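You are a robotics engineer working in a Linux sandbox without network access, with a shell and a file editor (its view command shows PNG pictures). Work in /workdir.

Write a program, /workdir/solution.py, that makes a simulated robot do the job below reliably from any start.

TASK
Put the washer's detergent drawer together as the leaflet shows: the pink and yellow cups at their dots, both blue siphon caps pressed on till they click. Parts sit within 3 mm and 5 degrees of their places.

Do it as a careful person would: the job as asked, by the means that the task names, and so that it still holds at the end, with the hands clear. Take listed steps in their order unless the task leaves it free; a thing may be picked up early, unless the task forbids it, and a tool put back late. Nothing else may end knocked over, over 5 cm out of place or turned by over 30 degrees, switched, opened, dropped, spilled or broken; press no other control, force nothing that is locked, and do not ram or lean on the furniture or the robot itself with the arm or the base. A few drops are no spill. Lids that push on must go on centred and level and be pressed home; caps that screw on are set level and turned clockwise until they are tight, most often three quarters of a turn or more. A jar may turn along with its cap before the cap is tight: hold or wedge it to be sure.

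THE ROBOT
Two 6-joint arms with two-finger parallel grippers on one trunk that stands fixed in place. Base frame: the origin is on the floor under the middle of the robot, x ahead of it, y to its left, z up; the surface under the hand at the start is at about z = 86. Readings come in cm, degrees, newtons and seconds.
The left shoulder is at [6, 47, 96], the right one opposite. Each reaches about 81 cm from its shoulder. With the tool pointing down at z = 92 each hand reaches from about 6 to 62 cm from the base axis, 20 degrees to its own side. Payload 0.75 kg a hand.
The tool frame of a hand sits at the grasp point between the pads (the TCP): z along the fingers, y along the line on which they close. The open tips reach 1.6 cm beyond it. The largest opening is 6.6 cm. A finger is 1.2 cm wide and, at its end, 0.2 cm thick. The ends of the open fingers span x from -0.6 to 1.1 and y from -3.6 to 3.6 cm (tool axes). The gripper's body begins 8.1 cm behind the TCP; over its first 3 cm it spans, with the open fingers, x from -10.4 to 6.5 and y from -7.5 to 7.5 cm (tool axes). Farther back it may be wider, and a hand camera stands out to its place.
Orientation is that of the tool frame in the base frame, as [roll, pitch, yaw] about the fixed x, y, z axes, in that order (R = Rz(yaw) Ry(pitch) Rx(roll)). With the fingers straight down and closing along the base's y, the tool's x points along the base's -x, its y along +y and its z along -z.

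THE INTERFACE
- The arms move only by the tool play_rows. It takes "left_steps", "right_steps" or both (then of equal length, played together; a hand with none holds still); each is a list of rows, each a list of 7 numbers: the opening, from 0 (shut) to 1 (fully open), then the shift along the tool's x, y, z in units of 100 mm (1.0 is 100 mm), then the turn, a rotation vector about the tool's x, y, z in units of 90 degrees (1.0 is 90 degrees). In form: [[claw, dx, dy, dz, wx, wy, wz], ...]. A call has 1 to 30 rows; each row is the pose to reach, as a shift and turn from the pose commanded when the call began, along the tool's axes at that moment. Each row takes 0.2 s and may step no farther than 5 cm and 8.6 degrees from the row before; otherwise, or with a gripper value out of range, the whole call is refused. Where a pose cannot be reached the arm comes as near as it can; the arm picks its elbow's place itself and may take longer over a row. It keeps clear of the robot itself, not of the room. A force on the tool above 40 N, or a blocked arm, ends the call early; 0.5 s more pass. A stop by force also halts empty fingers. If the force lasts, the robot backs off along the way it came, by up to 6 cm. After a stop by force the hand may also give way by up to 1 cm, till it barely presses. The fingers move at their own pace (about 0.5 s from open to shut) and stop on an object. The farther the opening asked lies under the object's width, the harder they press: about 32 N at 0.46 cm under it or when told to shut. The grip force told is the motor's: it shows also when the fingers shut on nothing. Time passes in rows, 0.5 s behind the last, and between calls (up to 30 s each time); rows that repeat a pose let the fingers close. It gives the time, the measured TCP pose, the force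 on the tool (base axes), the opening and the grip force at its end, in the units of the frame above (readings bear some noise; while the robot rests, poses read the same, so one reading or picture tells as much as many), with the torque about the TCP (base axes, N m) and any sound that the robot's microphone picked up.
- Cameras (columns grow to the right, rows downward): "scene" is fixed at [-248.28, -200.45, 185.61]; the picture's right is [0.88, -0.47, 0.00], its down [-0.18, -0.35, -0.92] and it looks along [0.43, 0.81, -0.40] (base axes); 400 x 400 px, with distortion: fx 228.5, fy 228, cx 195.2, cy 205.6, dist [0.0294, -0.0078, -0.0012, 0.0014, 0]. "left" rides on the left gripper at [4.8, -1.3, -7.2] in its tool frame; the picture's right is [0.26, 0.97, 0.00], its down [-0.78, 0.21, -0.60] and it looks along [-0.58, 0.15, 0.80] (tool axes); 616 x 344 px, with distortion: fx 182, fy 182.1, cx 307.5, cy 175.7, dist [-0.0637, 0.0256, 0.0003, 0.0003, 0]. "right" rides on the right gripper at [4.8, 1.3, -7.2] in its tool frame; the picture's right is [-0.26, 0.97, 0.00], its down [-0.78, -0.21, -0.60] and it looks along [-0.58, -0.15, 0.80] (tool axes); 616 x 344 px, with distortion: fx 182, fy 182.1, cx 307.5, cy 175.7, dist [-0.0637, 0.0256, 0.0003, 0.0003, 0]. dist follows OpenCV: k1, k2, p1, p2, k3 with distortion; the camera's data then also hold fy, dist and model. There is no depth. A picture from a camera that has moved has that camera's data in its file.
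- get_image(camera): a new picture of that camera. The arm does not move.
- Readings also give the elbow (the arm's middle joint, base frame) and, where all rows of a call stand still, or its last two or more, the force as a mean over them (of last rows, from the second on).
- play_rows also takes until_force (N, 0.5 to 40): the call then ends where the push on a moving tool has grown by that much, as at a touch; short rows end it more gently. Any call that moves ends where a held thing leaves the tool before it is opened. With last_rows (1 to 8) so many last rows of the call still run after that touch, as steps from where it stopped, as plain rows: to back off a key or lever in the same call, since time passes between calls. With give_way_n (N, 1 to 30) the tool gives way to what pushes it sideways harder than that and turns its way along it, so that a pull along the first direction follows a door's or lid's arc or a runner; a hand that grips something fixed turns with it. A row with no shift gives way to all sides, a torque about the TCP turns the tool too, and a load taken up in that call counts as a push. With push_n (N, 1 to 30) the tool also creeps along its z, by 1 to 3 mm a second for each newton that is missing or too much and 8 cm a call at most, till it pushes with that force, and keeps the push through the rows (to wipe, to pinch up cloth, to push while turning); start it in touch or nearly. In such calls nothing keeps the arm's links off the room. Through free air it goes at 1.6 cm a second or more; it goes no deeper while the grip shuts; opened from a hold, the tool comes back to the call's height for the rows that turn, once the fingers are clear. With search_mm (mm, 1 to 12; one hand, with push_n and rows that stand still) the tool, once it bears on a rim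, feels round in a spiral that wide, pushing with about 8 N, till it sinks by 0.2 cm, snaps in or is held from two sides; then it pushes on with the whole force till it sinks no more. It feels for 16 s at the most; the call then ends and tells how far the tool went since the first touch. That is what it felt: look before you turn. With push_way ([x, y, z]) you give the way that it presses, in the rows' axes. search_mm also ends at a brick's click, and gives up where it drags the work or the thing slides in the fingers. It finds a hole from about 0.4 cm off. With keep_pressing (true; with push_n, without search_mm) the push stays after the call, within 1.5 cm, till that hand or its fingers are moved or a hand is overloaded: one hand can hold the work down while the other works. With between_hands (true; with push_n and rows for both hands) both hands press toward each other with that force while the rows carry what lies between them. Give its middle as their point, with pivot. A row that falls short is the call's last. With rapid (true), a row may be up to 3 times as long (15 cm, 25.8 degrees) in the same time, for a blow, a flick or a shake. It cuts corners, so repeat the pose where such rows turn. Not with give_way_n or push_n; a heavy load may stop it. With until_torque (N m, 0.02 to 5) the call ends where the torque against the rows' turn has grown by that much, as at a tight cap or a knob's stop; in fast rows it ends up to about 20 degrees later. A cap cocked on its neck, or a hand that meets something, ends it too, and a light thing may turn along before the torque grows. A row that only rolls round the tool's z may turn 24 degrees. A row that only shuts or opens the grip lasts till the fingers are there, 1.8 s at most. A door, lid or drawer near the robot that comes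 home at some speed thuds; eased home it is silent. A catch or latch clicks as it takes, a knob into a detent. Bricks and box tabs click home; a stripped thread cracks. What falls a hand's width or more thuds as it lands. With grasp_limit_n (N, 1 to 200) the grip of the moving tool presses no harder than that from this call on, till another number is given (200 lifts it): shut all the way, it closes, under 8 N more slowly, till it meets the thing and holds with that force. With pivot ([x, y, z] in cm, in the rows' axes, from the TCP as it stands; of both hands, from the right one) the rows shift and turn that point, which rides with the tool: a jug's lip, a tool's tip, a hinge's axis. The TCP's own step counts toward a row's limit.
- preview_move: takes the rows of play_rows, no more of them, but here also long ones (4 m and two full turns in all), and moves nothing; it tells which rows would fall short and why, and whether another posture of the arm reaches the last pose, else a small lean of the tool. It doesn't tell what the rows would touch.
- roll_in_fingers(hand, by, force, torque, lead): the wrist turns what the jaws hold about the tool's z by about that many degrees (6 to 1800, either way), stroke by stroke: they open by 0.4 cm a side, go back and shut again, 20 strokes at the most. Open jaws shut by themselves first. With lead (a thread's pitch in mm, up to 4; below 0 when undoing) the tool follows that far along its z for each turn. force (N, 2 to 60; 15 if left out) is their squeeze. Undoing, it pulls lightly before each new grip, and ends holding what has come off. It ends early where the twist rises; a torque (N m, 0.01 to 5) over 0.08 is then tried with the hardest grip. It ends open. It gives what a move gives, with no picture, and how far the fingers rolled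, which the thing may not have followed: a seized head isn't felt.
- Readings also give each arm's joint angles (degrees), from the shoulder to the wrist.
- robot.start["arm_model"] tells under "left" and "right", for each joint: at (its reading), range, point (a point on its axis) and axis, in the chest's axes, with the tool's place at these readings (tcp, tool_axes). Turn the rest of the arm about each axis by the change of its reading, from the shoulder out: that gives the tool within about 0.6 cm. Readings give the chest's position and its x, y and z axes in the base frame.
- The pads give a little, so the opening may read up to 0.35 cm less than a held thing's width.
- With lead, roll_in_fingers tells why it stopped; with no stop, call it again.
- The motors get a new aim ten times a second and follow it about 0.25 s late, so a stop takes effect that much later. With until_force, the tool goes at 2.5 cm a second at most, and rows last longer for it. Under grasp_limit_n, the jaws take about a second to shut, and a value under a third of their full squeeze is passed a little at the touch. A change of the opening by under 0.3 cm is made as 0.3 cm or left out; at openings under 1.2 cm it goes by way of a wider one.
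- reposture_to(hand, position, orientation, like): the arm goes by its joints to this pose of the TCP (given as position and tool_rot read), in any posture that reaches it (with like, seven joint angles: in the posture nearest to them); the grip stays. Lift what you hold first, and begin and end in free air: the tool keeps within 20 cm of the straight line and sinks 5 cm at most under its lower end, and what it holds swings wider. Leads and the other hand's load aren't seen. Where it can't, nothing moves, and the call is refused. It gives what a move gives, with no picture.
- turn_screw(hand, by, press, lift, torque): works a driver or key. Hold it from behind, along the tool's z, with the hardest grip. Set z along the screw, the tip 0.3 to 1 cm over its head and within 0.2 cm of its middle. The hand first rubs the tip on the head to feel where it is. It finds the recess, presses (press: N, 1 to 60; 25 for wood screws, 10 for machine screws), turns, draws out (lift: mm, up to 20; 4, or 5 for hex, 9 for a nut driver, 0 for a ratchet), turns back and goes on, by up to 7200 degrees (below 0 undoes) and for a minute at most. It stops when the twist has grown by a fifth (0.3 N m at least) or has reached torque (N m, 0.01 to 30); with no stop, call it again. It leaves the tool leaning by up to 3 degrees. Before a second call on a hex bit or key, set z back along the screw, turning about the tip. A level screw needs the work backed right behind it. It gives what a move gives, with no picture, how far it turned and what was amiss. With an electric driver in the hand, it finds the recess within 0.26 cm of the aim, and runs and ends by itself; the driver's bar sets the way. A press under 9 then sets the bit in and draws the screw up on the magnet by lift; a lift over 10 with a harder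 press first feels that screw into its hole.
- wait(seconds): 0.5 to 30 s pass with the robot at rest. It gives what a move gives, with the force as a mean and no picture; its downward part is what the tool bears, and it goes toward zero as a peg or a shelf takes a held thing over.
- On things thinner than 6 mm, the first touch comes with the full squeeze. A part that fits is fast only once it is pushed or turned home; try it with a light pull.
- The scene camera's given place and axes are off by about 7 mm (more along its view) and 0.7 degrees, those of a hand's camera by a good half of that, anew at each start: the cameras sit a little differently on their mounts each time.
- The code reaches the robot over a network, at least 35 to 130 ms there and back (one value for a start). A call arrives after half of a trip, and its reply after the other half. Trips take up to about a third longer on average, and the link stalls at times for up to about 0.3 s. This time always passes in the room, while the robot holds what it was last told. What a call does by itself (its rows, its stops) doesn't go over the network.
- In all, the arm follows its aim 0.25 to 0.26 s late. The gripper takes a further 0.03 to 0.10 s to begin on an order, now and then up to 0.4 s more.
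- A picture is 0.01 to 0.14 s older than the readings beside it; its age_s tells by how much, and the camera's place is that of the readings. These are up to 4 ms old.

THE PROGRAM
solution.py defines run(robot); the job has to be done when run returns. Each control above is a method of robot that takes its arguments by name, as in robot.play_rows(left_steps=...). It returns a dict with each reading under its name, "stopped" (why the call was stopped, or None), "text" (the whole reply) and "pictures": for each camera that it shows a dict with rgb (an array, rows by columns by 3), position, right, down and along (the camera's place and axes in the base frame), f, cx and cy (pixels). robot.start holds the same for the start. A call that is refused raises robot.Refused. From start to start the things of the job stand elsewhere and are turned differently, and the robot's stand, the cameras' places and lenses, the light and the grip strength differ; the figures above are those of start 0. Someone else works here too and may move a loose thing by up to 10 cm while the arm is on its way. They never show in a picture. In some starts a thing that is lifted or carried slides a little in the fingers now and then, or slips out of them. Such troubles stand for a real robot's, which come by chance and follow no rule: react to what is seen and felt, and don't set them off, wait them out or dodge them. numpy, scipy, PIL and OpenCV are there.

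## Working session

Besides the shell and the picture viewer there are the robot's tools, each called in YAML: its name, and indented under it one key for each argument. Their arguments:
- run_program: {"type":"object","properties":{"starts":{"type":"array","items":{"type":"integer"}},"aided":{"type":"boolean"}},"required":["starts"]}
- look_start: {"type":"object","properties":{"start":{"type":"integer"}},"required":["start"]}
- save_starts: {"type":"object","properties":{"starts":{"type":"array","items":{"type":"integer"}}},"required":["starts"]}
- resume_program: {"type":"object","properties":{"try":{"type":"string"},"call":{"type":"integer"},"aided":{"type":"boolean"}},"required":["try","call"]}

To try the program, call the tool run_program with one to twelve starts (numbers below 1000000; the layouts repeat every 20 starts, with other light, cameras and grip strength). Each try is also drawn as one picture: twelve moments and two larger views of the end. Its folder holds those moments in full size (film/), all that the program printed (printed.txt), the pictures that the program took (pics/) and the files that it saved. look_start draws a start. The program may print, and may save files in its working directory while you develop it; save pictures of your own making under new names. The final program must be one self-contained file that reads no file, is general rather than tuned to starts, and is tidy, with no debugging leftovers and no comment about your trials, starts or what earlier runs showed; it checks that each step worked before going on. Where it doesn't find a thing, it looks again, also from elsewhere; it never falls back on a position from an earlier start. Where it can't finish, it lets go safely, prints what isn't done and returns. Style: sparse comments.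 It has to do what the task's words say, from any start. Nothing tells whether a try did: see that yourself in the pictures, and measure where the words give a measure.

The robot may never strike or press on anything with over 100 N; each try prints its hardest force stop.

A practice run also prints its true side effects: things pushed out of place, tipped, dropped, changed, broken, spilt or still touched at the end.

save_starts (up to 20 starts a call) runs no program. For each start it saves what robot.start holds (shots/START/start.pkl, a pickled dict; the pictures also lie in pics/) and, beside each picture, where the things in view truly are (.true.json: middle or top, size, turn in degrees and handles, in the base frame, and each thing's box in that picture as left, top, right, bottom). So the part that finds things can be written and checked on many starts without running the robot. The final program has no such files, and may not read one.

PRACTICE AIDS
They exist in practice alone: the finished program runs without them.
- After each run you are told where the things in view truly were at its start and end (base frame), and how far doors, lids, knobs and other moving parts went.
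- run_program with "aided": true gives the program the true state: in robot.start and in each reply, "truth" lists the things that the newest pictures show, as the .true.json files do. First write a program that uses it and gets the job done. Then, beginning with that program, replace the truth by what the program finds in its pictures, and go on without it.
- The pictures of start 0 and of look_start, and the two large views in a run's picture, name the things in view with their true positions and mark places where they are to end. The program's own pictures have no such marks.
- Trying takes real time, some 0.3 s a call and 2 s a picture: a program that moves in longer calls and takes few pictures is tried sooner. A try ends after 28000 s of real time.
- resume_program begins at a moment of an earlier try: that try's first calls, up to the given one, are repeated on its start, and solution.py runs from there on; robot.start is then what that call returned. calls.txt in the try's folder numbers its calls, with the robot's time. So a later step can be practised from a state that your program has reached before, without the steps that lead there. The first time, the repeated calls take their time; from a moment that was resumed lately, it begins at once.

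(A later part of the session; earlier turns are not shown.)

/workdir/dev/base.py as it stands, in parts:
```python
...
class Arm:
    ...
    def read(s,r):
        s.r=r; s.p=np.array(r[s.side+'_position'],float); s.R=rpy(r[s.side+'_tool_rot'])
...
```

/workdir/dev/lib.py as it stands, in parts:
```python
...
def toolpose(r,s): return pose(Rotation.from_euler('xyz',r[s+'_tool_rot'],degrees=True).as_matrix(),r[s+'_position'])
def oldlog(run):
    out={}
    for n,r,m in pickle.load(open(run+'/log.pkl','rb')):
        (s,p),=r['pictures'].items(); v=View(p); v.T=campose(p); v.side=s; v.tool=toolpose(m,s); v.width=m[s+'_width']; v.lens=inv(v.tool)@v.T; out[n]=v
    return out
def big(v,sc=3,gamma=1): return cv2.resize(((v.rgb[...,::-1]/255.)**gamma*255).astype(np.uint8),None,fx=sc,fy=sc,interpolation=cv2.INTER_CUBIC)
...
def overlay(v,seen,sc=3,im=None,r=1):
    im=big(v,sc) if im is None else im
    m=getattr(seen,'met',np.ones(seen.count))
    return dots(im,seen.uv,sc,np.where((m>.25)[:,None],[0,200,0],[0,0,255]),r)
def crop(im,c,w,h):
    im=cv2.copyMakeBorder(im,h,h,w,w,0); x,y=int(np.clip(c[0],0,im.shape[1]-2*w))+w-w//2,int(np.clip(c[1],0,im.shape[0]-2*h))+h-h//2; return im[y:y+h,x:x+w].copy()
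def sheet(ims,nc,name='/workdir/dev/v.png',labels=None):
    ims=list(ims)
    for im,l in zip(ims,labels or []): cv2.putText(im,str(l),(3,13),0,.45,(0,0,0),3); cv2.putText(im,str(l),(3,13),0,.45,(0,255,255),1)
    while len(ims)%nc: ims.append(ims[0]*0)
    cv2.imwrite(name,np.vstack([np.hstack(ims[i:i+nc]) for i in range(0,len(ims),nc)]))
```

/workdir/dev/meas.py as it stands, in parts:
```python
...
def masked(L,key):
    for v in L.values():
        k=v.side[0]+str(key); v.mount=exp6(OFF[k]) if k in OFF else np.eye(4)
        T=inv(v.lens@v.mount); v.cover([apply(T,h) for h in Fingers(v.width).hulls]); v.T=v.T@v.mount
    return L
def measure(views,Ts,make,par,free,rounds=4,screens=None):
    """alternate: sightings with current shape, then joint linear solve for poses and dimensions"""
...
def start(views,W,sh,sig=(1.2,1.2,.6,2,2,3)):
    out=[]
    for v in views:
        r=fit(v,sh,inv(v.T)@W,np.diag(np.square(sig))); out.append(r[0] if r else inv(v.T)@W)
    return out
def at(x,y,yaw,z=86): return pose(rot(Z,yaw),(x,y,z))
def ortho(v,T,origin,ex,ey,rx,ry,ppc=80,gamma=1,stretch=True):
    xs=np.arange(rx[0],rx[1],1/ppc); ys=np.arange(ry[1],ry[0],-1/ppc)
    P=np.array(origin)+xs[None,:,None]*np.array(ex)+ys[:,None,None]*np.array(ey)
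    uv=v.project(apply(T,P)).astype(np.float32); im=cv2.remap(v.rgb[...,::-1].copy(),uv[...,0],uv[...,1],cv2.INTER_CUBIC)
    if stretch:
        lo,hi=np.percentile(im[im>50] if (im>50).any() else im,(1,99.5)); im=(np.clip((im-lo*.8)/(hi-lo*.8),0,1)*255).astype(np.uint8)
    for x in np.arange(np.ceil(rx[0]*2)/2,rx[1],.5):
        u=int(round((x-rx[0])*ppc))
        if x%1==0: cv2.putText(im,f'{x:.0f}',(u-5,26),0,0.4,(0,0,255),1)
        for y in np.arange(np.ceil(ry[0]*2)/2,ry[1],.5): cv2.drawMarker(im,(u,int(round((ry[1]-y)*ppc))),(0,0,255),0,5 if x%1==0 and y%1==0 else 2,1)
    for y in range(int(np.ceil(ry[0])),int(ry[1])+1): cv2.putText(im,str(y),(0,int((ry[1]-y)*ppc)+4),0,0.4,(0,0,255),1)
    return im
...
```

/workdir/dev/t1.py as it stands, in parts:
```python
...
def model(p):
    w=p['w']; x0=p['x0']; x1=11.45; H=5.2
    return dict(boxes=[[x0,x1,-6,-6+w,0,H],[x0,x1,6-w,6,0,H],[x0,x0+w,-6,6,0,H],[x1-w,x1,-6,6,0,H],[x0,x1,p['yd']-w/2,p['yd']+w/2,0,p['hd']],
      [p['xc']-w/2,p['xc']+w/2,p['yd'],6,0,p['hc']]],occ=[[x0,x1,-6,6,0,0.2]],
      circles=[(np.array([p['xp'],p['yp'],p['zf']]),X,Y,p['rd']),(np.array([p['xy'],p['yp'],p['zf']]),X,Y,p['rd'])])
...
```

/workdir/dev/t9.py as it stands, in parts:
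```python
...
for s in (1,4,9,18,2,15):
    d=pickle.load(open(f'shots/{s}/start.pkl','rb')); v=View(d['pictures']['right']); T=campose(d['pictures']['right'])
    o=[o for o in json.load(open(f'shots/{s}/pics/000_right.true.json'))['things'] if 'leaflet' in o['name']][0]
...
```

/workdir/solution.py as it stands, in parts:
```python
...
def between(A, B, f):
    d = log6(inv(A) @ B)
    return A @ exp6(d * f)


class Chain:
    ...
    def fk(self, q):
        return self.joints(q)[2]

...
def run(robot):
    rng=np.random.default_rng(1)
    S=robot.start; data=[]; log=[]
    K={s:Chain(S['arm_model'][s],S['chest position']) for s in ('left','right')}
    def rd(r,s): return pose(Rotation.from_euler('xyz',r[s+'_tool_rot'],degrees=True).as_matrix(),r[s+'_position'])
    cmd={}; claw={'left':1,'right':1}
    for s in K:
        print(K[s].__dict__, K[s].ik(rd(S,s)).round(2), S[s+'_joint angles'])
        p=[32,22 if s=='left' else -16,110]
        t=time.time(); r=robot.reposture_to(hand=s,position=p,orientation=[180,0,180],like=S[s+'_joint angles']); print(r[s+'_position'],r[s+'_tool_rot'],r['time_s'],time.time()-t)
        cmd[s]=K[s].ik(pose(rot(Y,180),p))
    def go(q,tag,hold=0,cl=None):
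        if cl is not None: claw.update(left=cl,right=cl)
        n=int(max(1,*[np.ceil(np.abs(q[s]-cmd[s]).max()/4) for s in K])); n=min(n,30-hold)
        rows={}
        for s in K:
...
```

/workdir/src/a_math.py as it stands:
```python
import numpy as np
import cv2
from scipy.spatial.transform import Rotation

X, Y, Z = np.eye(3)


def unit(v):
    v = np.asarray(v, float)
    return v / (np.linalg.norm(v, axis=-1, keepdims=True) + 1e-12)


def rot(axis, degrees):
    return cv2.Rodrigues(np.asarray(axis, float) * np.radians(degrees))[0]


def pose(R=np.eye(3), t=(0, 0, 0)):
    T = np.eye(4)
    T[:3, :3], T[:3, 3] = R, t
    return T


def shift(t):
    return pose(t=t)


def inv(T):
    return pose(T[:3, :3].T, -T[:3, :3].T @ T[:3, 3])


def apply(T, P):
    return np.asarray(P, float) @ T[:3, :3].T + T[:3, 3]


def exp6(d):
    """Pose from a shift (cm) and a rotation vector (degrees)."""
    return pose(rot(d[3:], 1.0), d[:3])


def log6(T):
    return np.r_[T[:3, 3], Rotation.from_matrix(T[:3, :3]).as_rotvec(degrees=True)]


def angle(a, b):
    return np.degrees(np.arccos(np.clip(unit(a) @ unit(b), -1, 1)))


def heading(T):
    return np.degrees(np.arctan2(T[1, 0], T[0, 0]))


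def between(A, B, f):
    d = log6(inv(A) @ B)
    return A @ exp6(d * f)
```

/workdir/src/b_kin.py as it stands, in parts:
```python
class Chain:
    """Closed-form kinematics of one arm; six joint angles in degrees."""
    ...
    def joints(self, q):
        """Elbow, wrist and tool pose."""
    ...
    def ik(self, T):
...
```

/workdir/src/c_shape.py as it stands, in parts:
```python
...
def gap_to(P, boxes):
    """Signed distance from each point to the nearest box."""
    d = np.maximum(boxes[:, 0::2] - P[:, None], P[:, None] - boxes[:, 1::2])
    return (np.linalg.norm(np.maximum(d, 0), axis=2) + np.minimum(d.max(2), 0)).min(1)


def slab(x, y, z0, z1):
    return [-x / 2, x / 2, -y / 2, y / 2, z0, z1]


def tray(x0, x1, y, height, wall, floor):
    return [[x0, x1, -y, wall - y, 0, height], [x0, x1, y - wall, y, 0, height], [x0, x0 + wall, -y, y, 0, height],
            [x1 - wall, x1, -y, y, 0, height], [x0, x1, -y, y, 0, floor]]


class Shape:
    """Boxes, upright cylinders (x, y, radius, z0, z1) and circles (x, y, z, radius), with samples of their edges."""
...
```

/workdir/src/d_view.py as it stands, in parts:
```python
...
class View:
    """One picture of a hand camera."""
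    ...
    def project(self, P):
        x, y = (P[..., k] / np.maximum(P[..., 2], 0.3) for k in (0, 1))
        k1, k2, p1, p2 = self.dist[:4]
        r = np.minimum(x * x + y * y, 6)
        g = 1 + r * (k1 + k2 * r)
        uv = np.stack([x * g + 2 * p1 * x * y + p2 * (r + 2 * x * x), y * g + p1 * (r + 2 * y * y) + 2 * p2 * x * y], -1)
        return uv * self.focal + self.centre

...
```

```bash
cd /workdir && sed -i 's/^from scipy.spatial.transform import Rotation/from scipy.linalg import block_diag\nfrom scipy.spatial.transform import Rotation/' src/a_math.py && cat >> src/a_math.py <<'E'


def spread(*sigmas):
    return np.diag(np.square(sigmas))


def spin(degrees):
    return pose(rot(Z, degrees))


def tipped(T):
    return angle(T[:3, 2], Z)
E
cat > src/f_parts.py <<'E'


BENCH = 86.0
FLOOR, RIM_HEIGHT = 0.33, 5.2
DOTS, CHANNEL = (-6.15, 0.85), 2.85


class Kind:
    """A sort of part: shape, turns that leave it the same, poses at rest, and grips (point, turn, width)."""

    def __init__(self, shape, turns=(0, 180), grips=(), tilts=range(-20, 41, 5), slack=1.8, force=18, lying=(), marks=(), bulk=None):
        self.shape, self.grips, self.tilts, self.slack, self.force, self.marks = shape, grips, tilts, slack, force, marks
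        self.turns = [spin(t) for t in turns]
        self.bulk = shape.boxes if bulk is None else np.array(bulk, float)
        low, high = self.bulk[:, 0::2].min(0), self.bulk[:, 1::2].max(0)
        self.middle, self.radius = (low + high) / 2, np.linalg.norm(high - low) / 2
        grid = np.stack(np.meshgrid(*[np.linspace(a, b, int((b - a) / 1.3) + 2) for a, b in zip(low, high)]), -1).reshape(-1, 3)
        self.skin = grid[((grid == low) | (grid == high)).any(1)]
        self.rests = [self.resting(R) for R in (np.eye(3), *lying)]

    def resting(self, R):
        return pose(R, [*-(R @ self.middle)[:2], BENCH - (self.skin @ R.T)[:, 2].min()])


def cup(colour):
    shape = Shape(colour, tray(-2.3, 2.3, 2.8, 3.4, 0.31, 0.3), [(0, 0, 0.37, 2.3, 2.65)], bevel=0.08, corner=0.3, step=0.2)
    return Kind(shape, grips=[([0, 0, 2.85], 90, 4.6)], tilts=range(-10, 16, 5), slack=2, force=14)


def plate(colour, width):
    shape = Shape(colour, [slab(0.4, width, 0, 4.5), slab(1.4, 2.8, 4.5, 5.9)], bevel=[0.03, 0.1], step=0.2)
    return Kind(shape, grips=[([0, 0, 5.3], 90, 1.4)])


SHELL = Kind(Shape('pale', tray(-10.55, 11.45, 6, RIM_HEIGHT, 0.3, FLOOR) + [
    [-10.55, 11.45, -0.3, 0, 0, RIM_HEIGHT], [4.95, 5.25, 0, 6, 0, RIM_HEIGHT], [-11.45, -11.15, -4.5, 4.5, 0, 4.9],
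    [-11.15, -10.55, -3.5, 3.5, 0, 5]], dots=[(x, CHANNEL, FLOOR + 0.02, 1.5) for x in DOTS], bevel=0.04), turns=[0],
    grips=[(p, t + flip, 0.3) for flip in (0, 180) for p, t in (([-5.5, -5.85, 4.4], 0), ([2.5, -5.85, 4.4], 0), ([7, -5.85, 4.4], 0),
           ([7, 5.85, 4.4], 0), ([11.3, -3, 4.4], 90), ([-10.4, -4.8, 4.4], 90))], tilts=range(-10, 41, 10), slack=2.2, force=25,
    marks=[([DOTS[0], CHANNEL, FLOOR + 0.05], 'dot'), ([DOTS[1], CHANNEL, FLOOR + 0.05], 'dot')])
CUPS = {colour: cup(colour) for colour in ('pink', 'yellow')}
CAP = Kind(Shape('blue', posts=[(0, 0, 0.95, 0, 3.7)], holes=[(0, 0, 0, 0.6, -1)], step=0.15), turns=range(0, 360, 15),
           grips=[([0, 0, 2.9], 0, 1.9)], tilts=[*range(-40, 21, 10), -35, 50, 55, 90, -90], lying=[rot(Y, -90)], force=14,
           bulk=[slab(1.9, 1.9, 0, 3.7)])
COVER = Kind(Shape('pale', [slab(15.7, 6.2, 0.55, 0.75), slab(1.15, 3, 0.75, 2.4)], holes=[(x, 0, 0.75, 1.65, 1) for x in (-3.5, 3.5)],
                   bevel=0.03), grips=[([0, 0, 1.75], 90, 1.15)], force=22, bulk=[slab(15.7, 6.2, 0, 0.75), slab(1.15, 3, 0, 2.4)])
GATE, STRAINER = plate('green', 5.3), plate('pale', 5.6)
PANEL = Kind(Shape('pale', [[-0.95, 0.25, -7, 7, 0, 7], [0.25, 1.15, -5, 5, 0, 5.3]], bevel=[0.25, 0.03]), turns=[0],
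             grips=[([-0.35, 0, 6.3], t, 1.2) for t in (90, 270)], force=28)
BLOCK = Kind(Shape('brown', [slab(8, 6.6, 0, 1.7)]))
LEAFLET = Kind(Shape('pale', [[0, 0.2, -21, 21, 0, 28.2]], step=1), turns=[0],
               bulk=[[-0.7, (28.2 - z) * 0.84 + 0.7, -21.7, 21.7, z, z + 3] for z in np.arange(0, 28, 2.9)])
LEAFLET.rests = [pose(rot(Y, 20), [-4.8, 0, BENCH])]
E
cat > src/g_belief.py <<'E'


class Belief:
    """One Kalman filter over the arms' errors and the poses of all things."""
    NOISE = spread(0.02, 0.02, 0.02, 0.15, 0.15, 0.15)

    def __init__(self):
        self.x, self.P = np.zeros(0), np.zeros((0, 0))

    def slot(self, cov):
        self.x, self.P = np.r_[self.x, np.zeros(len(cov))], block_diag(self.P, cov)
        return np.arange(len(self.x) - len(cov), len(self.x))

    def fade(self, slot, keep, cov):
        self.x[slot] *= keep
        self.P[slot] *= keep
        self.P[:, slot] *= keep
        self.P[np.ix_(slot, slot)] += cov

    def slope(self, model, slots):
        T, J = model(), np.zeros((6, len(self.x)))
        for k in np.unique(slots):
            self.x[k] += 1e-3
            J[:, k] = log6(inv(T) @ model()) / 1e-3
            self.x[k] -= 1e-3
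        return T, J

    def expect(self, model, slots):
        T, J = self.slope(model, slots)
        return T, J @ self.P @ J.T + self.NOISE

    def absorb(self, model, slots, T, H, pull):
        before = self.x.copy()
        for _ in range(2):
            now, J = self.slope(model, slots)
            gain = self.P @ J.T @ np.linalg.inv(np.eye(6) + H @ (J @ self.P @ J.T + self.NOISE))
            self.x = before + gain @ (pull - H @ (log6(inv(T) @ now) - J @ (self.x - before)))
        self.P = self.P - gain @ H @ J @ self.P
        self.P = (self.P + self.P.T) / 2


class Thing:
    """A part whose pose is held relative to its carrier: the bench (None), a hand or another thing."""

    def __init__(self, name, kind, belief):
        self.name, self.kind, self.belief = name, kind, belief
        self.slot = belief.slot(np.eye(6))
        self.base = self.carrier = None

    def local(self):
        return self.base @ exp6(self.belief.x[self.slot])

    def pose(self):
        return self.carrier.pose() @ self.local() if self.carrier else self.local()

    def slots(self):
        return np.r_[self.slot, self.carrier.slots()] if self.carrier else self.slot

    def put(self, local, carrier, *sigmas):
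        self.base, self.carrier = local, carrier
        self.doubt(*sigmas, keep=0)

    def doubt(self, *sigmas, keep=1):
        """Add uncertainty, given along the carrier's axes."""
        R = block_diag(self.base[:3, :3], self.base[:3, :3])
        self.belief.fade(self.slot, keep, R.T @ spread(*sigmas) @ R)
E
cat > src/i_plan.py <<'E'


def hand_points(opening):
    """Points on the fingers and the gripper's body in the tool frame, and the room each needs."""
    fingers = [[x, side * (opening / 2 + y), 1.6 - t] for t in (0, 0.5, 1, 1.5, 2, 2.7, 3.4, 4.2, 5, 6, 7, 8, 9) for side in (-1, 1)
               for x in (-0.07 - 0.35 * t, 0.39, 0.84 + 0.21 * t + 0.8 * (t > 5.5)) for y in (0, min(0.26 + 0.41 * t, 2.8))]
    body = [[x, y, z] for z in (-8.1, -10.3, -12.5) for x in np.linspace(-10.4, 6.5, 11) for y in np.linspace(-7.5, 7.5, 9)
            if z == -8.1 or abs(y) == 7.5 or abs(x + 1.95) > 8.4] + [[4.8, 0, -7.2]]
    return np.array(fingers + body), np.r_[[0.05] * len(fingers), [0.6] * len(body)]


hand_points = lru_cache(None)(hand_points)


class Scene:
    """Obstacles: (kind, pose) pairs, the bench, and the tall clutter behind the work."""

    def __init__(self, items, back):
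        self.items, self.back = items, back
        self.solids = [(inv(T), apply(T, kind.middle), kind.radius, kind.bulk) for kind, T in items]

    def plus(self, items):
        return Scene(self.items + items, self.back)

    def gaps(self, P, cap=3.0):
        gap = np.minimum(cap, np.maximum(self.back + 11 - P[:, 0], P[:, 2] - BENCH - 18))
        for to_local, middle, radius, boxes in self.solids:
            near = np.linalg.norm(P - middle, axis=1) < radius + cap
            if near.any():
                gap[near] = np.minimum(gap[near], gap_to(apply(to_local, P[near]), boxes))
        return gap

    def room(self, chain, q, opening):
        """Clearance of the fingers, and of the rest of the arm, beyond what they need."""
        elbow, wrist, T = chain.joints(q)
        points, need = hand_points(round(opening, 1))
        P = apply(T, points)
        gap = np.minimum(self.gaps(P), P[:, 2] - BENCH - 0.1) - need
        links = np.vstack([wrist + np.linspace(0, 7, 3)[:, None] * T[:3, 2], np.linspace(wrist, elbow, 8)])
        return gap[need < 0.5].min(), min(gap[need > 0.5].min(), self.gaps(links, 8.0).min() - 4.5)


def strain(chain, q):
    """How awkward a posture is; infinite where the arm cannot work in it."""
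    if q is None or (q < chain.limits[:, 0] + 5).any() or (q > chain.limits[:, 1] - 5).any():
        return np.inf
    bend = q[2] - chain.crook
    if not 22 < bend < 140 or q[4] < 14 or abs(q[3]) > 100:
        return np.inf
    return (max(0, 55 - bend) / 20) ** 2 + (q[3] / 70) ** 2 + (max(0, abs(q[5]) - 110) / 40) ** 2 + (max(0, 35 - q[4]) / 15) ** 2


class Grasp:
    """Where the tool is in a part's frame, leaning by tilt about the line on which the fingers close."""

    def __init__(self, kind, point, turn, width, tilt):
        R = rot(Z, turn) @ rot(Y, 180 - tilt)
        self.tool = pose(R, point - R @ [0.35, 0, 0.95])
        self.width, self.tilt = width, tilt
        self.opening, self.release = min(6.6, width + kind.slack), width + 0.5


@lru_cache(None)
def grasps(kind):
    return [Grasp(kind, np.array(point, float), turn, width, tilt) for point, turn, width in kind.grips for tilt in kind.tilts]


def best_end(arm, grasp, poses, scene, opening, rise):
    """The least awkward of some equal poses of a part for this arm and grasp: (cost, pose)."""
    options = []
    for T in poses:
        tool = T @ grasp.tool
        if abs(tool[2, 1]) < 0.2 and tool[2, 2] < -0.5:
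            low = arm.chain.ik(tool)
            if strain(arm.chain, low) < np.inf:
                high = arm.chain.ik(shift(rise * Z) @ tool)
                cost = (strain(arm.chain, low) + strain(arm.chain, high)) / 2 + (angle(tool[:3, 2], -Z) / 35) ** 2
                options.append((cost + 60 * tool[2, 1] ** 2, T, low, high))
    best = np.inf, None
    for cost, T, low, high in sorted(options, key=lambda option: option[0]):
        if cost < best[0] and scene is None:
            return cost, T
        if cost < best[0]:
            fingers, body = scene.plus([]).room(arm.chain, low, opening)
            cost += 3 * max(0, 1.2 - body) + 3 * max(0, 0.5 - fingers)
            if min(fingers, body) > 0 and cost < best[0] and min(scene.room(arm.chain, high, opening)) > 0:
                best = cost, T
    return best
E
sed -i 's/^import numpy as np/from functools import lru_cache\n\nimport numpy as np/' src/a_math.py
cat > dev/lay.py <<'E'
exec(open('dev/meas.py').read())
KIND={'detergent drawer shell':('shell',SHELL),'softener cup':('pink',CUPS['pink']),'bleach cup':('yellow',CUPS['yellow']),'cup cover':('cover',COVER),'front panel':('panel',PANEL),'siphon cap':('cap',CAP),'drying block':('block',BLOCK),'detergent drawer leaflet':('leaflet',LEAFLET),'liquid gate':('gate',GATE),'strainer plate':('strainer',STRAINER)}
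def true_pose(o):
    n,k=KIND[o['name']]; x,y,z=o['centre']
    if n=='leaflet': return at(x,y,o['yaw']+90,0)@pose(rot(Y,20),[-9.65,0,86])
    if n=='cap' and o['tilt']>45: return at(x,y,o['yaw'],0)@k.rests[1]
    return at(x,y,o['yaw'],o['foot_top_z'][0])
def layout(s):
    d={}
    for c in ('left','right','scene'):
        for o in json.load(open(f'shots/{s}/pics/000_{c}.true.json'))['things']:
            if o['name'] in KIND: d[(o['name'],tuple(o['centre']))]=o
    out={}
    for o in d.values():
        n,k=KIND[o['name']]
        if n=='cap': n+='1' if 'cap1' not in out else '2'
        out[n]=(k,true_pose(o))
    out.setdefault('cover',(COVER,at(56,-11,-90))); out.setdefault('leaflet',(LEAFLET,at(43,-40,0,0)@pose(rot(Y,20),[-9.65,0,86])))
    return out
class A_: pass
ARMS=[]
st=pickle.load(open('shots/0/start.pkl','rb'))
for sd in ('left','right'):
    a=A_(); a.side=sd; a.chain=Chain(st['arm_model'][sd],st['chest position']); ARMS.append(a)
E
cat > dev/p1.py <<'E'
exec(open('dev/lay.py').read())
SEAT={'pink':shift((DOTS[0],CHANNEL,FLOOR)),'yellow':shift((DOTS[1],CHANNEL,FLOOR)),'cap1':shift((DOTS[0],CHANNEL,1)),'cap2':shift((DOTS[1],CHANNEL,1)),'cover':shift((-2.65,CHANNEL,4.65)),'gate':shift((-1.55,-3,FLOOR)),'strainer':shift((9.15,CHANNEL,FLOOR)),'panel':shift((-11.75,0,0))}
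for s in range(20):
    Lo=layout(s); back=apply(Lo['shell'][1],SHELL.skin)[:,0].max(); line=f'{s:2d}'
    for n in SEAT:
        if n not in Lo: continue
        k,T=Lo[n]; sc=Scene(list(Lo.values()),back); goal=Lo['shell'][1]@SEAT[n]; sc2=Scene([v for m,v in Lo.items() if m!=n],back); txt=''
        best=np.inf
        for a in ARMS:
            c=np.array([[best_end(a,g,[T@S for S in k.turns],sc,g.opening,3)[0],best_end(a,g,[goal@S for S in k.turns],sc2,g.release,5.8)[0]] for g in grasps(k)])
            txt+=''.join(a.side[0].upper() if x<np.inf else '.' for x in c.min(0))+' '; best=min(best,c.sum(1).min())
        line+=f' |{n[:4]} {txt}{best:3.0f}'; Lo[n]=(k,goal)
    print(line)
E
time python3 dev/p1.py
```

```text
 0 |pink LL ..   1 |yell LL ..   1 |cap1 LL .. inf |cap2 LL R. inf |cove .L R. inf |gate LL R.   4 |stra .L R. inf |pane .L R. inf
 1 |pink LL ..   1 |yell LL ..   1 |cap1 LL .. inf |cap2 LL R. inf |cove LL ..   4 |gate LL R.   0 |stra LL R.   1 |pane LL R.   3
 2 |pink LL ..   2 |yell LL ..   3 |cap1 LL .. inf |cap2 LL .. inf |cove .L R. inf |gate .L R. inf |stra .L R. inf |pane .L R. inf
 3 |pink LL ..   1 |yell LL ..   1 |cap1 LL R. inf |cap2 LL R. inf |cove .L R. inf |gate LL R.   5 |stra .L R. inf |pane LL R.   4
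 4 |pink LL ..   3 |yell L. .. inf |cap1 LL .. inf |cap2 LL R.   4 |cove .L .. inf |gate .L R. inf |stra .. .. inf |pane .L R. inf
 5 |pink LL ..   1 |yell LL ..   1 |cap1 LL R.   0 |cap2 LL .. inf |cove .L .. inf |gate LL R.   1 |stra LL RR   3 |pane LL R. inf
 6 |pink LL ..   1 |yell LL ..   3 |cap1 .L R. inf |cap2 LL R. inf |cove .L R. inf |gate .L R. inf |stra .. RR   8 |pane .L R. inf
 7 |pink .L .. inf |yell LL ..   1 |cap1 LL RR inf |cap2 LL RR inf |cove .L R. inf |gate LL R.   6 |stra .L R. inf |pane L. RR   2
 8 |pink LL ..   1 |yell LL ..   2 |cap1 LL R. inf |cap2 LL R. inf |cove .L R. inf |gate .L R. inf |stra .L RR   4 |pane .L R. inf
 9 |pink LL ..   1 |yell LL ..   2 |cap1 LL R. inf |cap2 .L R. inf |cove .L R. inf |gate .L R. inf |stra .L .R inf |pane .L R. inf
10 |pink LL ..   1 |yell LL ..   1 |cap1 LL R. inf |cap2 LL R. inf |cove .L .. inf |gate .L R. inf |stra .L R. inf |pane LL R. inf
11 |pink LL ..   1 |yell LL ..   1 |cap1 LL R. inf |cap2 LL .. inf |cove .L R. inf |gate LL R.   1 |stra LL R.   5 |pane LL R. inf
12 |pink LL ..   1 |yell LL ..   2 |cap1 LL .. inf |cap2 LL R. inf |cove .L R. inf |gate .L R. inf |stra .L R. inf |pane .L R. inf
13 |pink LL ..   2 |yell LL ..   2 |cap1 LL R. inf |cap2 LL R. inf |cove .L R. inf |gate .L R. inf |stra .L RR   3 |pane .L R. inf
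14 |pink LL ..   2 |yell L. .. inf |cap1 LL R. inf |cap2 .L R. inf |cove .L R. inf |gate .L R. inf |stra .. RR   4 |pane .L R. inf
15 |pink LL ..   1 |yell LL ..   1 |cap1 LL R.   0 |cap2 LL R. inf |cove .L .. inf |gate LL R.   8 |stra .L .. inf |pane LL R.   5
16 |pink LL ..   1 |yell LL ..   1 |cap1 LL R.   0 |cap2 .L .. inf |cove .L R. inf |gate .L R. inf |stra .L .. inf |pane LL R. inf
17 |pink LL ..   1 |yell LL ..   2 |cap1 LL R. inf |cap2 LL R. inf |cove .L .. inf |gate .L R. inf |stra .L .R inf |pane LL R. inf
18 |pink LL ..   1 |yell LL ..   2 |cap1 LL R.   0 |cap2 LL .. inf |cove .L .. inf |gate LL R.   2 |stra .L R. inf |pane LL R. inf
19 |pink LL ..   1 |yell LL ..   3 |cap1 LL .. inf |cap2 LL .. inf |cove .L .. inf |gate LL R.   4 |stra .L R. inf |pane LL .. inf
real	0m10.377s
user	0m10.243s
sys	0m0.083s
```

```bash
cd /workdir && cat > src/h_arm.py <<'E'


class Arm:
    """One arm: where it truly is, and moves that allow for the sag and friction of its joints."""
    PLAY = np.array([0.12, 0.2, 0.25, 0.5, 0.3, 0.3])

    def __init__(self, robot, side, belief):
        start = robot.start
        self.robot, self.side, self.belief = robot, side, belief
        self.chain = Chain(start['arm_model'][side], start['chest position'])
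        self.offsets = belief.slot(spread(*[1.6] * 6))
        self.play = belief.slot(spread(*self.PLAY))
        self.mount = belief.slot(spread(0.3, 0.3, 0.5, 0.3, 0.3, 0.3))
        self.read(start)
        self.lens = inv(self.reading) @ self.camera_of(start['pictures'][side])
        self.opening, self.lag, self.travelled = min(self.width, 6.6), np.zeros((2, 6)), 0
        self.command = None

    @staticmethod
    def camera_of(picture):
        u, _, v = np.linalg.svd(np.array([picture['right'], picture['down'], picture['along']]).T)
        return pose(u @ v, picture['position'])

    def read(self, reply):
        self.reply, self.width = reply, reply[self.side + '_width']
        turn = Rotation.from_euler('xyz', reply[self.side + '_tool_rot'], degrees=True)
        self.reading = pose(turn.as_matrix(), reply[self.side + '_position'])
        self.q = np.array(reply[self.side + '_joint angles'])[Chain.USED]
        self.refine()

    def refine(self):
        exact = self.chain.ik(self.reading)
        if exact is not None and np.abs(exact - self.q).max() < 8:
            self.q = exact

    def bias(self):
        return self.belief.x[self.offsets] + self.belief.x[self.play]

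    def angles(self):
        return self.q + self.bias()

    def pose(self):
        return self.chain.fk(self.angles())

    def slots(self):
        return np.r_[self.offsets, self.play]

    def eye(self):
        return self.lens @ exp6(self.belief.x[self.mount])

    def camera(self):
        return self.pose() @ self.eye()

    def softness(self, q):
        """Sag and friction of each joint in degrees."""
        elbow, wrist, _ = self.chain.joints(q)
        inner, outer = [np.hypot(*(p - self.chain.shoulder)[:2]) for p in (elbow, wrist)]
        return np.array([0, 0.0235 * outer, 0.02 * (outer - inner), 0, 0, 0]), np.array([0.25, 0.0135 * outer, 0.35, 0.16, 0.18, 0.25])

    def anchor(self):
        """Give the arm an absolute order, so that its commanded pose is known again."""
        for rise in (0.3, 1.5, 4):
            T = shift(rise * Z) @ self.reading
            q = self.chain.ik(T)
            try:
                if q is not None:
                    self.read(self.robot.reposture_to(
                        hand=self.side, position=T[:3, 3].tolist(), like=self.reply[self.side + '_joint angles'],
                        orientation=Rotation.from_matrix(T[:3, :3]).as_euler('xyz', degrees=True).tolist()))
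                    self.command = q
                    return
            except self.robot.Refused:
                pass
        self.command = self.q - self.softness(self.q)[0]

    def send(self, commands, **options):
        origin = inv(self.chain.fk(self.command))
        rows = [[self.opening / 6.6, *(log6(origin @ self.chain.fk(q)) / [10, 10, 10, 90, 90, 90]).tolist()] for q in commands]
        before = self.q
        self.read(self.robot.play_rows(**{self.side + '_steps': rows}, **options))
        self.travelled += np.abs(self.q - before).sum()
        self.command = commands[-1]
        if self.reply['stopped']:
            self.command = None
        return not self.reply['stopped']

    def follow(self, path, stride=3.2, hold=0, free=True):
        """Go through the true joint angles in path, by at most stride (cm) a row."""
        if self.command is None:
            self.anchor()
        here, commands = self.q, []
        sag, friction = self.softness(here)
        way = np.clip((self.command - here + sag + self.lag.mean(0)) / np.maximum(friction - (self.lag[1] - self.lag[0]) / 2, 0.05), -1, 1)
        for goal in np.array(path) - self.bias():
            probes = [self.chain.fk(here + (goal - here) * f) for f in np.linspace(0, 1, 7)]
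            steps = np.array([log6(inv(a) @ b) for a, b in zip(probes, probes[1:])])
            rows = 6 * max(np.linalg.norm(steps[:, :3], axis=1).max() / stride, np.linalg.norm(steps[:, 3:], axis=1).max() / min(5.5, 4 * stride))
            rows = max(1, int(np.ceil(rows)))
            for k in range(1, rows + 1):
                q = here + (goal - here) * k / rows
                sag, friction = self.softness(q)
                way = np.clip(way + (goal - here) / rows / 0.06, -1, 1)
                commands.append(q - sag + friction * way - (self.lag[0] * (1 - way) + self.lag[1] * (1 + way)) / 2)
            here, last = goal, goal - here
        commands += commands[-1:] * hold
        for k in range(0, len(commands), 24):
            if not self.send(commands[k:k + 24]):
                return False
        miss = self.q - here
        if free:
            side = (way > 0).astype(int), np.arange(6)
            self.lag[side] += 0.3 * np.clip(miss, -0.5, 0.5) * (np.abs(way) == 1) * (np.abs(last) > 0.1)
        if np.abs(miss).max() > 4:
            self.command = None
        return True

    def line(self, *poses, stride=1.0, hold=0, free=True):
        """Move the tool in straight lines through true poses."""
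        path, here = [], self.pose()
        for T in poses:
            d = log6(inv(here) @ T)
            n = max(1, int(np.ceil(max(np.linalg.norm(d[:3]) / stride, np.linalg.norm(d[3:]) / 4) * 1.1)))
            path += [self.chain.ik(between(here, T, k / n)) for k in range(1, n + 1)]
            here = T
        if any(q is None for q in path):
            raise Trouble('a pose is out of reach')
        return self.follow(path, stride, hold, free)

    def fingers(self, opening, **options):
        if self.command is None:
            self.anchor()
        self.opening = min(opening, 6.6)
        return self.send([self.command] * 2, **options)

    def picture(self):
        picture = self.robot.get_image(camera=self.side)['pictures'][self.side]
        self.reading = self.camera_of(picture) @ inv(self.lens)
        self.refine()
        keep = np.exp(-0.01 - self.travelled / 60)
        self.belief.fade(self.play, keep, (1 - keep ** 2) * spread(*self.PLAY))
        self.travelled = 0
        return View(picture)


class Trouble(Exception):
    pass
E
cat > dev/build.sh <<'E'
#!/bin/bash
# usage: dev/build.sh [extra files]; concatenates src + extras into solution.py
cd /workdir; cat src/*.py "$@" > solution.py; python3 -m py_compile solution.py
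E
chmod +x dev/build.sh
cat > dev/e3.py <<'E'

import pickle
def run(robot):
    B=Belief(); L,R=[Arm(robot,s,B) for s in ('left','right')]; log=[]
    def tool(p,yaw=0,tilt=0): return pose(rot(Z,yaw)@rot(Y,180-tilt),p)
    def go(a,T):
        q=a.chain.ik(T); print(q); a.follow([q],hold=1); print(a.side,log6(inv(T)@a.pose()).round(2),a.reply['stopped'])
    def shot(n,a):
        r=robot.get_image(camera=a.side); log.append((n,r,a.reply))
    for a in (L,R): shot(a.side,a)
    go(L,tool([22,33,112]))
    # panel back, from the right hand
    for k,(p,y,t) in enumerate((([36,-9,103],0,0),([35,-9,99],0,25),([37,-5,99],-15,10),([38,-11,100],30,-10),([40,-9,98],0,-25))):
        go(R,tool(p,y,t)); shot(f'pan{k}',R)
    go(R,tool([28,-5,104])); go(R,tool([28,-3,106]))
    go(L,tool([28,22,112],-90,45)); shot('g0',L)
    go(R,tool([28,-3,106],80)); L.fingers(6.6); shot('g1',L)
    R.fingers(1); L.fingers(6.6); shot('g2',L); R.fingers(6.6)
    go(R,tool([28,3,112],90,75));  L.fingers(6.6); shot('g3',L)
    go(R,tool([28,3,112],90,75)@spin(60));  L.fingers(6.6); shot('g4',L)
    go(R,tool([28,-3,108]))
    # fine positioning
    rng=np.random.default_rng(0)
    for p,t in (([45,16,100],10),([50,14,100],25)):
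        go(L,tool([p[0],p[1],106],0,t)); T=tool(p,0,t); L.line(T,stride=1.5)
        for k in range(5):
            T=shift(rng.normal(0,.3,3))@tool(p,0,t); out=[]
            for i in range(4):
                L.line(T,stride=.5); out.append((L.pose()[:3,3]-T[:3,3]).round(2).tolist())
            T2=shift([0,0,-.8])@T; L.line(T2,stride=.25)
            print(out,'down',(L.pose()[:3,3]-T2[:3,3]).round(2))
        print(L.lag.round(2))
    pickle.dump(log,open('log.pkl','wb'))
E
dev/build.sh dev/e3.py
```

```text
(no output)
```

run_program:
  starts: [15]

```text
start 15: the program ran to its end; ended at 111 s after 88 calls; force stops 0; side effects: none; picture: runs/009_start15/film.png
truly, at the start (base frame, cm): detergent drawer shell middle [41.7, 14.0, 88.6], turned -86.0 degrees; softener cup middle [34.8, 31.1, 87.7], turned -52.0 degrees; bleach cup middle [29.8, 20.1, 87.7], turned -152.0 degrees; liquid gate middle [33.1, -11.1, 89.4], turned -102.0 degrees; strainer plate middle [32.2, -15.6, 89.4], turned -102.0 degrees; cup cover middle [52.0, -12.1, 87.2], turned -176.0 degrees; front panel middle [39.7, -9.3, 89.5], turned 178.0 degrees; siphon cap middle [29.0, 14.0, 87.8], turned -85.0 degrees; siphon cap middle [27.5, -0.1, 86.9], turned 113.0 degrees; drying block middle [32.7, -13.3, 86.8], turned -102.0 degrees; detergent drawer leaflet middle [36.0, -41.3, 99.3], turned -89.0 degrees; battery tester middle [57.0, -1.0, 87.9], turned -90.0 degrees; thermometer button middle [55.0, 26.2, 87.9], slid to -0.0 (shut 0.0, open 0.4); denture middle [58.8, 12.2, 86.7], turned -75.0 degrees; bath thermometer middle [55.0, 30.6, 86.8], turned -90.0 degrees; wet hairbrush middle [56.0, -30.1, 87.6], turned -84.0 degrees
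truly, at the end (base frame, cm): detergent drawer shell middle [41.7, 14.0, 88.6], turned -86.0 degrees; softener cup middle [34.8, 31.1, 87.7], turned -52.0 degrees; bleach cup middle [29.8, 20.1, 87.7], turned -152.0 degrees; liquid gate middle [33.1, -11.1, 89.4], turned -102.0 degrees; strainer plate middle [32.2, -15.6, 89.4], turned -102.0 degrees; cup cover middle [52.0, -12.1, 87.2], turned -176.0 degrees; front panel middle [39.7, -9.3, 89.5], turned 178.0 degrees; siphon cap middle [29.0, 14.0, 87.8], turned -85.0 degrees; siphon cap middle [27.5, -0.1, 86.9], turned 113.0 degrees; denture middle [58.8, 12.2, 86.7], turned -75.0 degrees; thermometer button middle [55.0, 26.2, 87.9], slid to -0.0 (shut 0.0, open 0.4); toothbrush button middle [68.3, 20.0, 96.0], slid to -0.0 (shut 0.0, open 0.4); bath thermometer middle [55.0, 30.6, 86.8], turned -90.0 degrees; battery tester middle [57.0, -1.0, 87.9], turned -90.0 degrees; brush head middle [68.8, 20.0, 107.5], turned to -0.0 degrees (shut 0.0, open 360.0); electric toothbrush middle [70.0, 20.0, 97.2], turned -90.0 degrees
truly, parts that move: thermometer button slides from 0 (shut) to 4 (open) mm: -0 at the start, -0 to -0 on the way, -0 at the end; top middle right bench drawer slides from 0 (shut) to 368 (open) mm: 0 at the start, 0 to 0 on the way, 0 at the end; brush head turns from 0 (shut) to 360 (open) degrees: -0 at the start, -0 to -0 on the way, -0 at the end; toothbrush button slides from 0 (shut) to 4 (open) mm: -0 at the start, -0 to -0 on the way, -0 at the end
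None
[ 6.23540246e+01  2.37978195e+01  6.06107984e+01 -6.24533727e-15
  9.55913820e+01  6.23540246e+01]
right [ 0.25  0.21  0.15 -0.2  -0.1  -0.3 ] None
[ 6.34349488e+01  2.95439826e+01  4.73437660e+01 -6.44394548e-15
  1.03112251e+02  6.34349488e+01]
right [-0.01 -0.12  0.12  0.2  -0.1   0.2 ] None
[ 26.30588583 -21.51544729 111.45429453  41.86089946  71.78347596
 -70.68922182]
left [ 0.16 -0.06 -0.03 -0.03  0.1   0.07] None
[ 6.34349488e+01  2.95439826e+01  4.73437660e+01  2.05404434e-15
  1.03112251e+02 -1.65650512e+01]
right [-0.05  0.1  -0.01 -0.1   0.   -0.2 ] None
[ 54.37983108   5.66555518  99.99610763  86.21262837  34.31867977
 -95.92269967]
right [ 0.07 -0.1   0.14 -0.26  0.1  -0.34] None
[ 54.37983108   5.66555518  99.99610763  86.21262837  34.31867977
 -35.92269967]
right [ 0.02 -0.18  0.    0.06 -0.01 -0.33] None
[ 6.34349488e+01  3.14370874e+01  4.01459383e+01 -6.61472558e-15
  1.08416974e+02  6.34349488e+01]
right [-0.22 -0.2  -0.1   0.1   0.   -0.  ] None
[41.10359782 23.68972812 57.49643442 -6.55672639 91.23734468 40.52734222]
left [ 0.01  0.04  0.09 -0.1   0.2   0.  ] None
[[-0.13, 0.05, -0.26], [-0.09, 0.03, -0.17], [-0.09, 0.01, 0.07], [0.13, -0.04, 0.1]] down [-0.02 -0.03 -0.1 ]
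[[-0.02, -0.1, -0.17], [-0.0, -0.05, -0.16], [0.07, 0.05, -0.08], [0.06, -0.06, 0.02]] down [-0.04 -0.06  0.04]
[[-0.12, 0.02, -0.2], [-0.11, 0.01, -0.16], [-0.1, 0.02, -0.12], [-0.07, 0.02, -0.07]] down [ 0.05 -0.03  0.16]
[[0.15, 0.01, 0.29], [0.03, 0.05, 0.25], [-0.0, -0.01, -0.0], [0.05, -0.08, 0.14]] down [-0.03 -0.15  0.09]
[[0.05, -0.02, 0.11], [0.03, -0.02, 0.1], [-0.03, 0.07, 0.05], [0.01, -0.07, 0.15]] down [-0.13 -0.03 -0.15]
[[-0.07  0.21  0.34  0.16 -0.06 -0.06]
 [-0.09 -0.04 -0.23 -0.05  0.12 -0.02]]
[ 42.86287359  26.638226    55.77166341 -17.01766253  79.2019256
  43.34899223]
left [ 0.06  0.04 -0.06 -0.24  0.   -0.09] None
[[-0.04, 0.08, -0.25], [-0.04, -0.27, 0.21], [0.05, -0.05, 0.2], [0.02, 0.01, -0.03]] down [ 0.02 -0.02 -0.11]
[[0.01, -0.22, 0.21], [-0.01, -0.1, 0.19], [-0.02, -0.03, 0.04], [-0.09, 0.12, -0.05]] down [-0.01  0.11 -0.25]
[[-0.06, -0.14, -0.04], [-0.1, -0.11, 0.0], [-0.1, -0.05, 0.01], [0.0, -0.1, 0.05]] down [ 0.02 -0.   -0.05]
[[0.09, -0.03, 0.02], [0.04, 0.02, 0.02], [-0.05, -0.05, 0.0], [-0.01, -0.02, 0.02]] down [ 0.05  0.02 -0.07]
[[0.01, 0.01, -0.04], [-0.01, 0.02, 0.13], [0.08, -0.12, 0.14], [-0.09, -0.04, -0.13]] down [-0.05 -0.07  0.01]
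[[ 0.05  0.23  0.03  0.11  0.07  0.19]
 [-0.06  0.   -0.28  0.03  0.15 -0.02]]
```

```bash
cd /workdir && cat > dev/m5.py <<'E'
exec(open('dev/meas.py').read())
L=masked(oldlog('runs/009_start15'),15); raw={n:m for n,r,m in pickle.load(open('runs/009_start15/log.pkl','rb'))}
ims=[]
for n in ('g0','g1','g2','g3','g4'):
    v=L[n]; T=inv(v.T)@toolpose(raw[n],'right')
    if n=='g0': im=ortho(v,T,(0,0,0),X,Z,(-14,12),(-22,4),ppc=19,stretch=False)
    elif n in('g1','g2'): im=ortho(v,T,(0,0,0),Y,Z,(-13,13),(-22,4),ppc=19,stretch=False)
    else: im=ortho(v,T,(0,0,-9),X,Y,(-14,12),(-13,13),ppc=19,stretch=False)
    print(n,inv(T)[:3,3].round(1)); ims.append(((im[:490,:490]/255.)**.55*255).astype(np.uint8))
ims.append(cv2.resize(big(L['g0'],1,.55)[:,136:480],(490,490)))
ims+=[crop(big(L[f'pan{k}'],2),L[f'pan{k}'].project(apply(inv(L[f'pan{k}'].T),[[39.7,-9.3,90]]))[0]*2,490,490) for k in (0,1,4)]
sheet(ims,3)
E
sed -i 's/for y in np.arange(np.ceil(ry\[0\]\*2)\/2,ry\[1\],.5): cv2.drawMarker/for y in np.arange(np.ceil(ry[0]*2)\/2,ry[1],.5):\n            if ppc>40 or (x%2==0 and y%2==0): cv2.drawMarker/; s/if x%1==0: cv2.putText/if x%(1 if ppc>40 else 2)==0: cv2.putText/' dev/meas.py; python3 dev/m5.py
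```

```text
g0 [ 1.8 33.6 -8. ]
g1 [-32.7   7.3  -7.7]
g2 [-32.8   7.3  -7.6]
g3 [-8.8  1.6 26.1]
g4 [-3.   8.5 26.2]
```

View /workdir/dev/v.png

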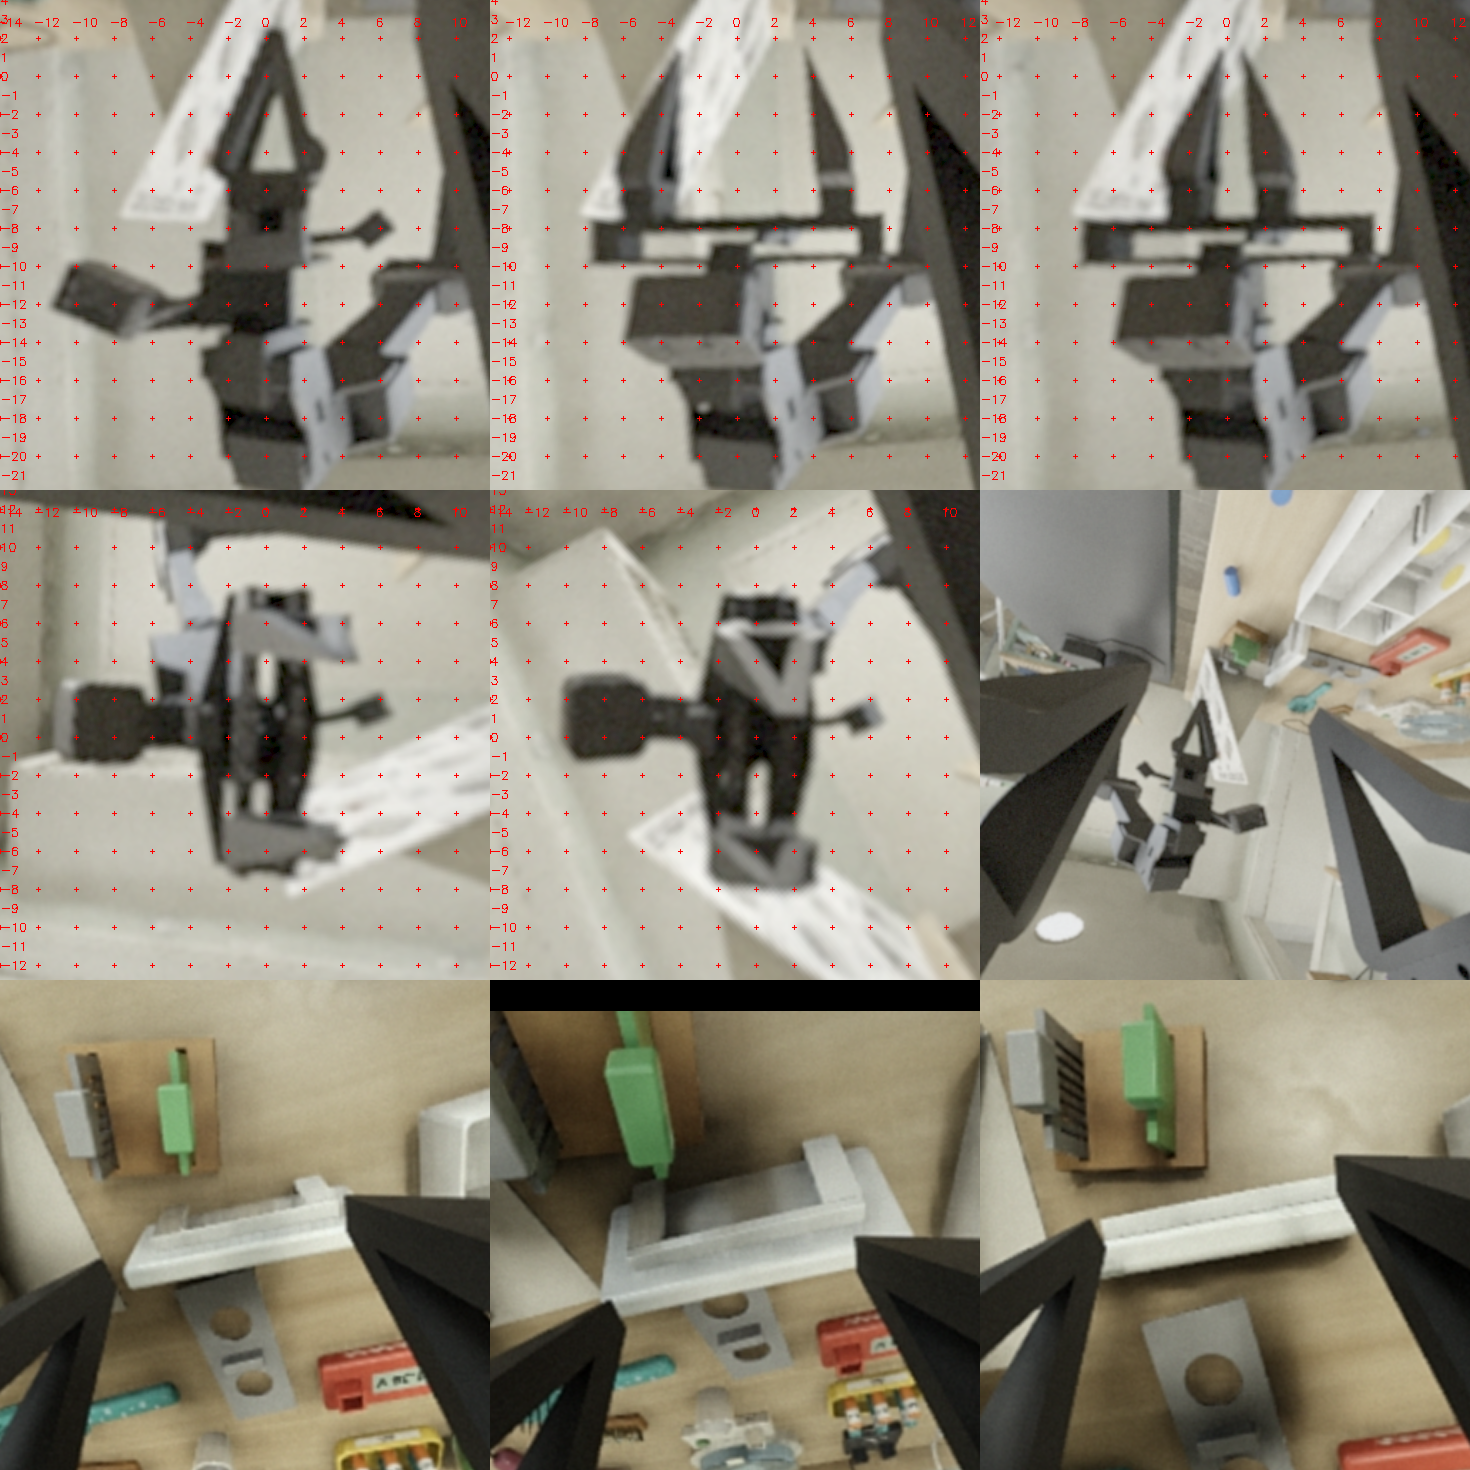

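```bash
cd /workdir && cat > dev/m6.py <<'E'
exec(open('dev/meas.py').read())
L=masked(oldlog('runs/009_start15'),15); M=masked(oldlog('runs/005_start0'),0)
def panel(p):
    return Shape('pale',[[p['xa'],p['xb'],-7,7,0,7],[p['xb'],1.15,-p['yo'],p['yo'],p['z0'],p['z1']],[p['xb'],1.15,p['yw'],p['yo'],0,p['z0']],[p['xb'],1.15,-p['yo'],-p['yw'],0,p['z0']],
      [p['xl'],1.15,p['yi'],p['yw'],0,p['z0']],[p['xl'],1.15,-p['yw'],-p['yi'],0,p['z0']],[-1.15,p['xa'],-p['hy'],p['hy'],p['h0'],p['h1']]],bevel=[.25,.02,.02,.02,.02,.02,.02],step=.25)
par=dict(xa=-1.0,xb=.25,yo=5,z0=5,z1=5.4,yw=4.6,xl=.8,yi=3.6,hy=4,h0=1,h1=2.6)
views=[L[f'pan{k}'] for k in range(5)]; Ts=start(views,at(39.7,-9.3,178),panel(par),(1.2,1.2,.6,2,2,3))
v2=[M[n] for n in ('pan1','pan2','cov1','cov2','cov3','blk2')]; Ts+=start(v2,at(44.2,-10.3,2),panel(par),(1.2,1.2,.6,2,2,3)); views+=v2
p,Ts,seen=measure(views,Ts,panel,par,list(par),rounds=6)
ims=[crop(overlay(v,s,3),np.median(s.uv,0)*3,750,330) for v,s in [list(zip(views,seen))[k] for k in (1,2,5,9)]]
ims+=[ortho(views[1],Ts[1],(1.15,0,0),Y,Z,(-7.5,7.5),(-.5,6.1),ppc=50)[:330,:750],ortho(views[5],Ts[5],(-1.15,0,0),Y,Z,(-7.5,7.5),(-.5,6.1),ppc=50)[:330,:750]]
ims+=[ortho(views[2],Ts[2],(1.15,0,0),Y,Z,(-7.5,7.5),(-.5,6.1),ppc=50)[:330,:750],ortho(views[4],Ts[4],(0,0,5.4),Y,X,(-7.5,7.5),(-3,3.6),ppc=50)[:330,:750]]
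sheet(ims,2)
E
python3 dev/m6.py
```

```text
{'xa': '-1.25~0.01', 'xb': '0.24~0.01', 'yo': '5.30~0.02', 'z0': '5.24~0.03', 'z1': '5.30~0.03', 'yw': '4.68~0.11', 'xl': '1.11~0.05', 'yi': '3.53~0.02', 'hy': '3.97~0.18', 'h0': '0.89~0.18', 'h1': '2.42~0.18'} [0.58, 0.61, 0.65, 0.7, 0.8, 0.66, 0.59, 0.78, 0.67, 0.78, 0.65]
```

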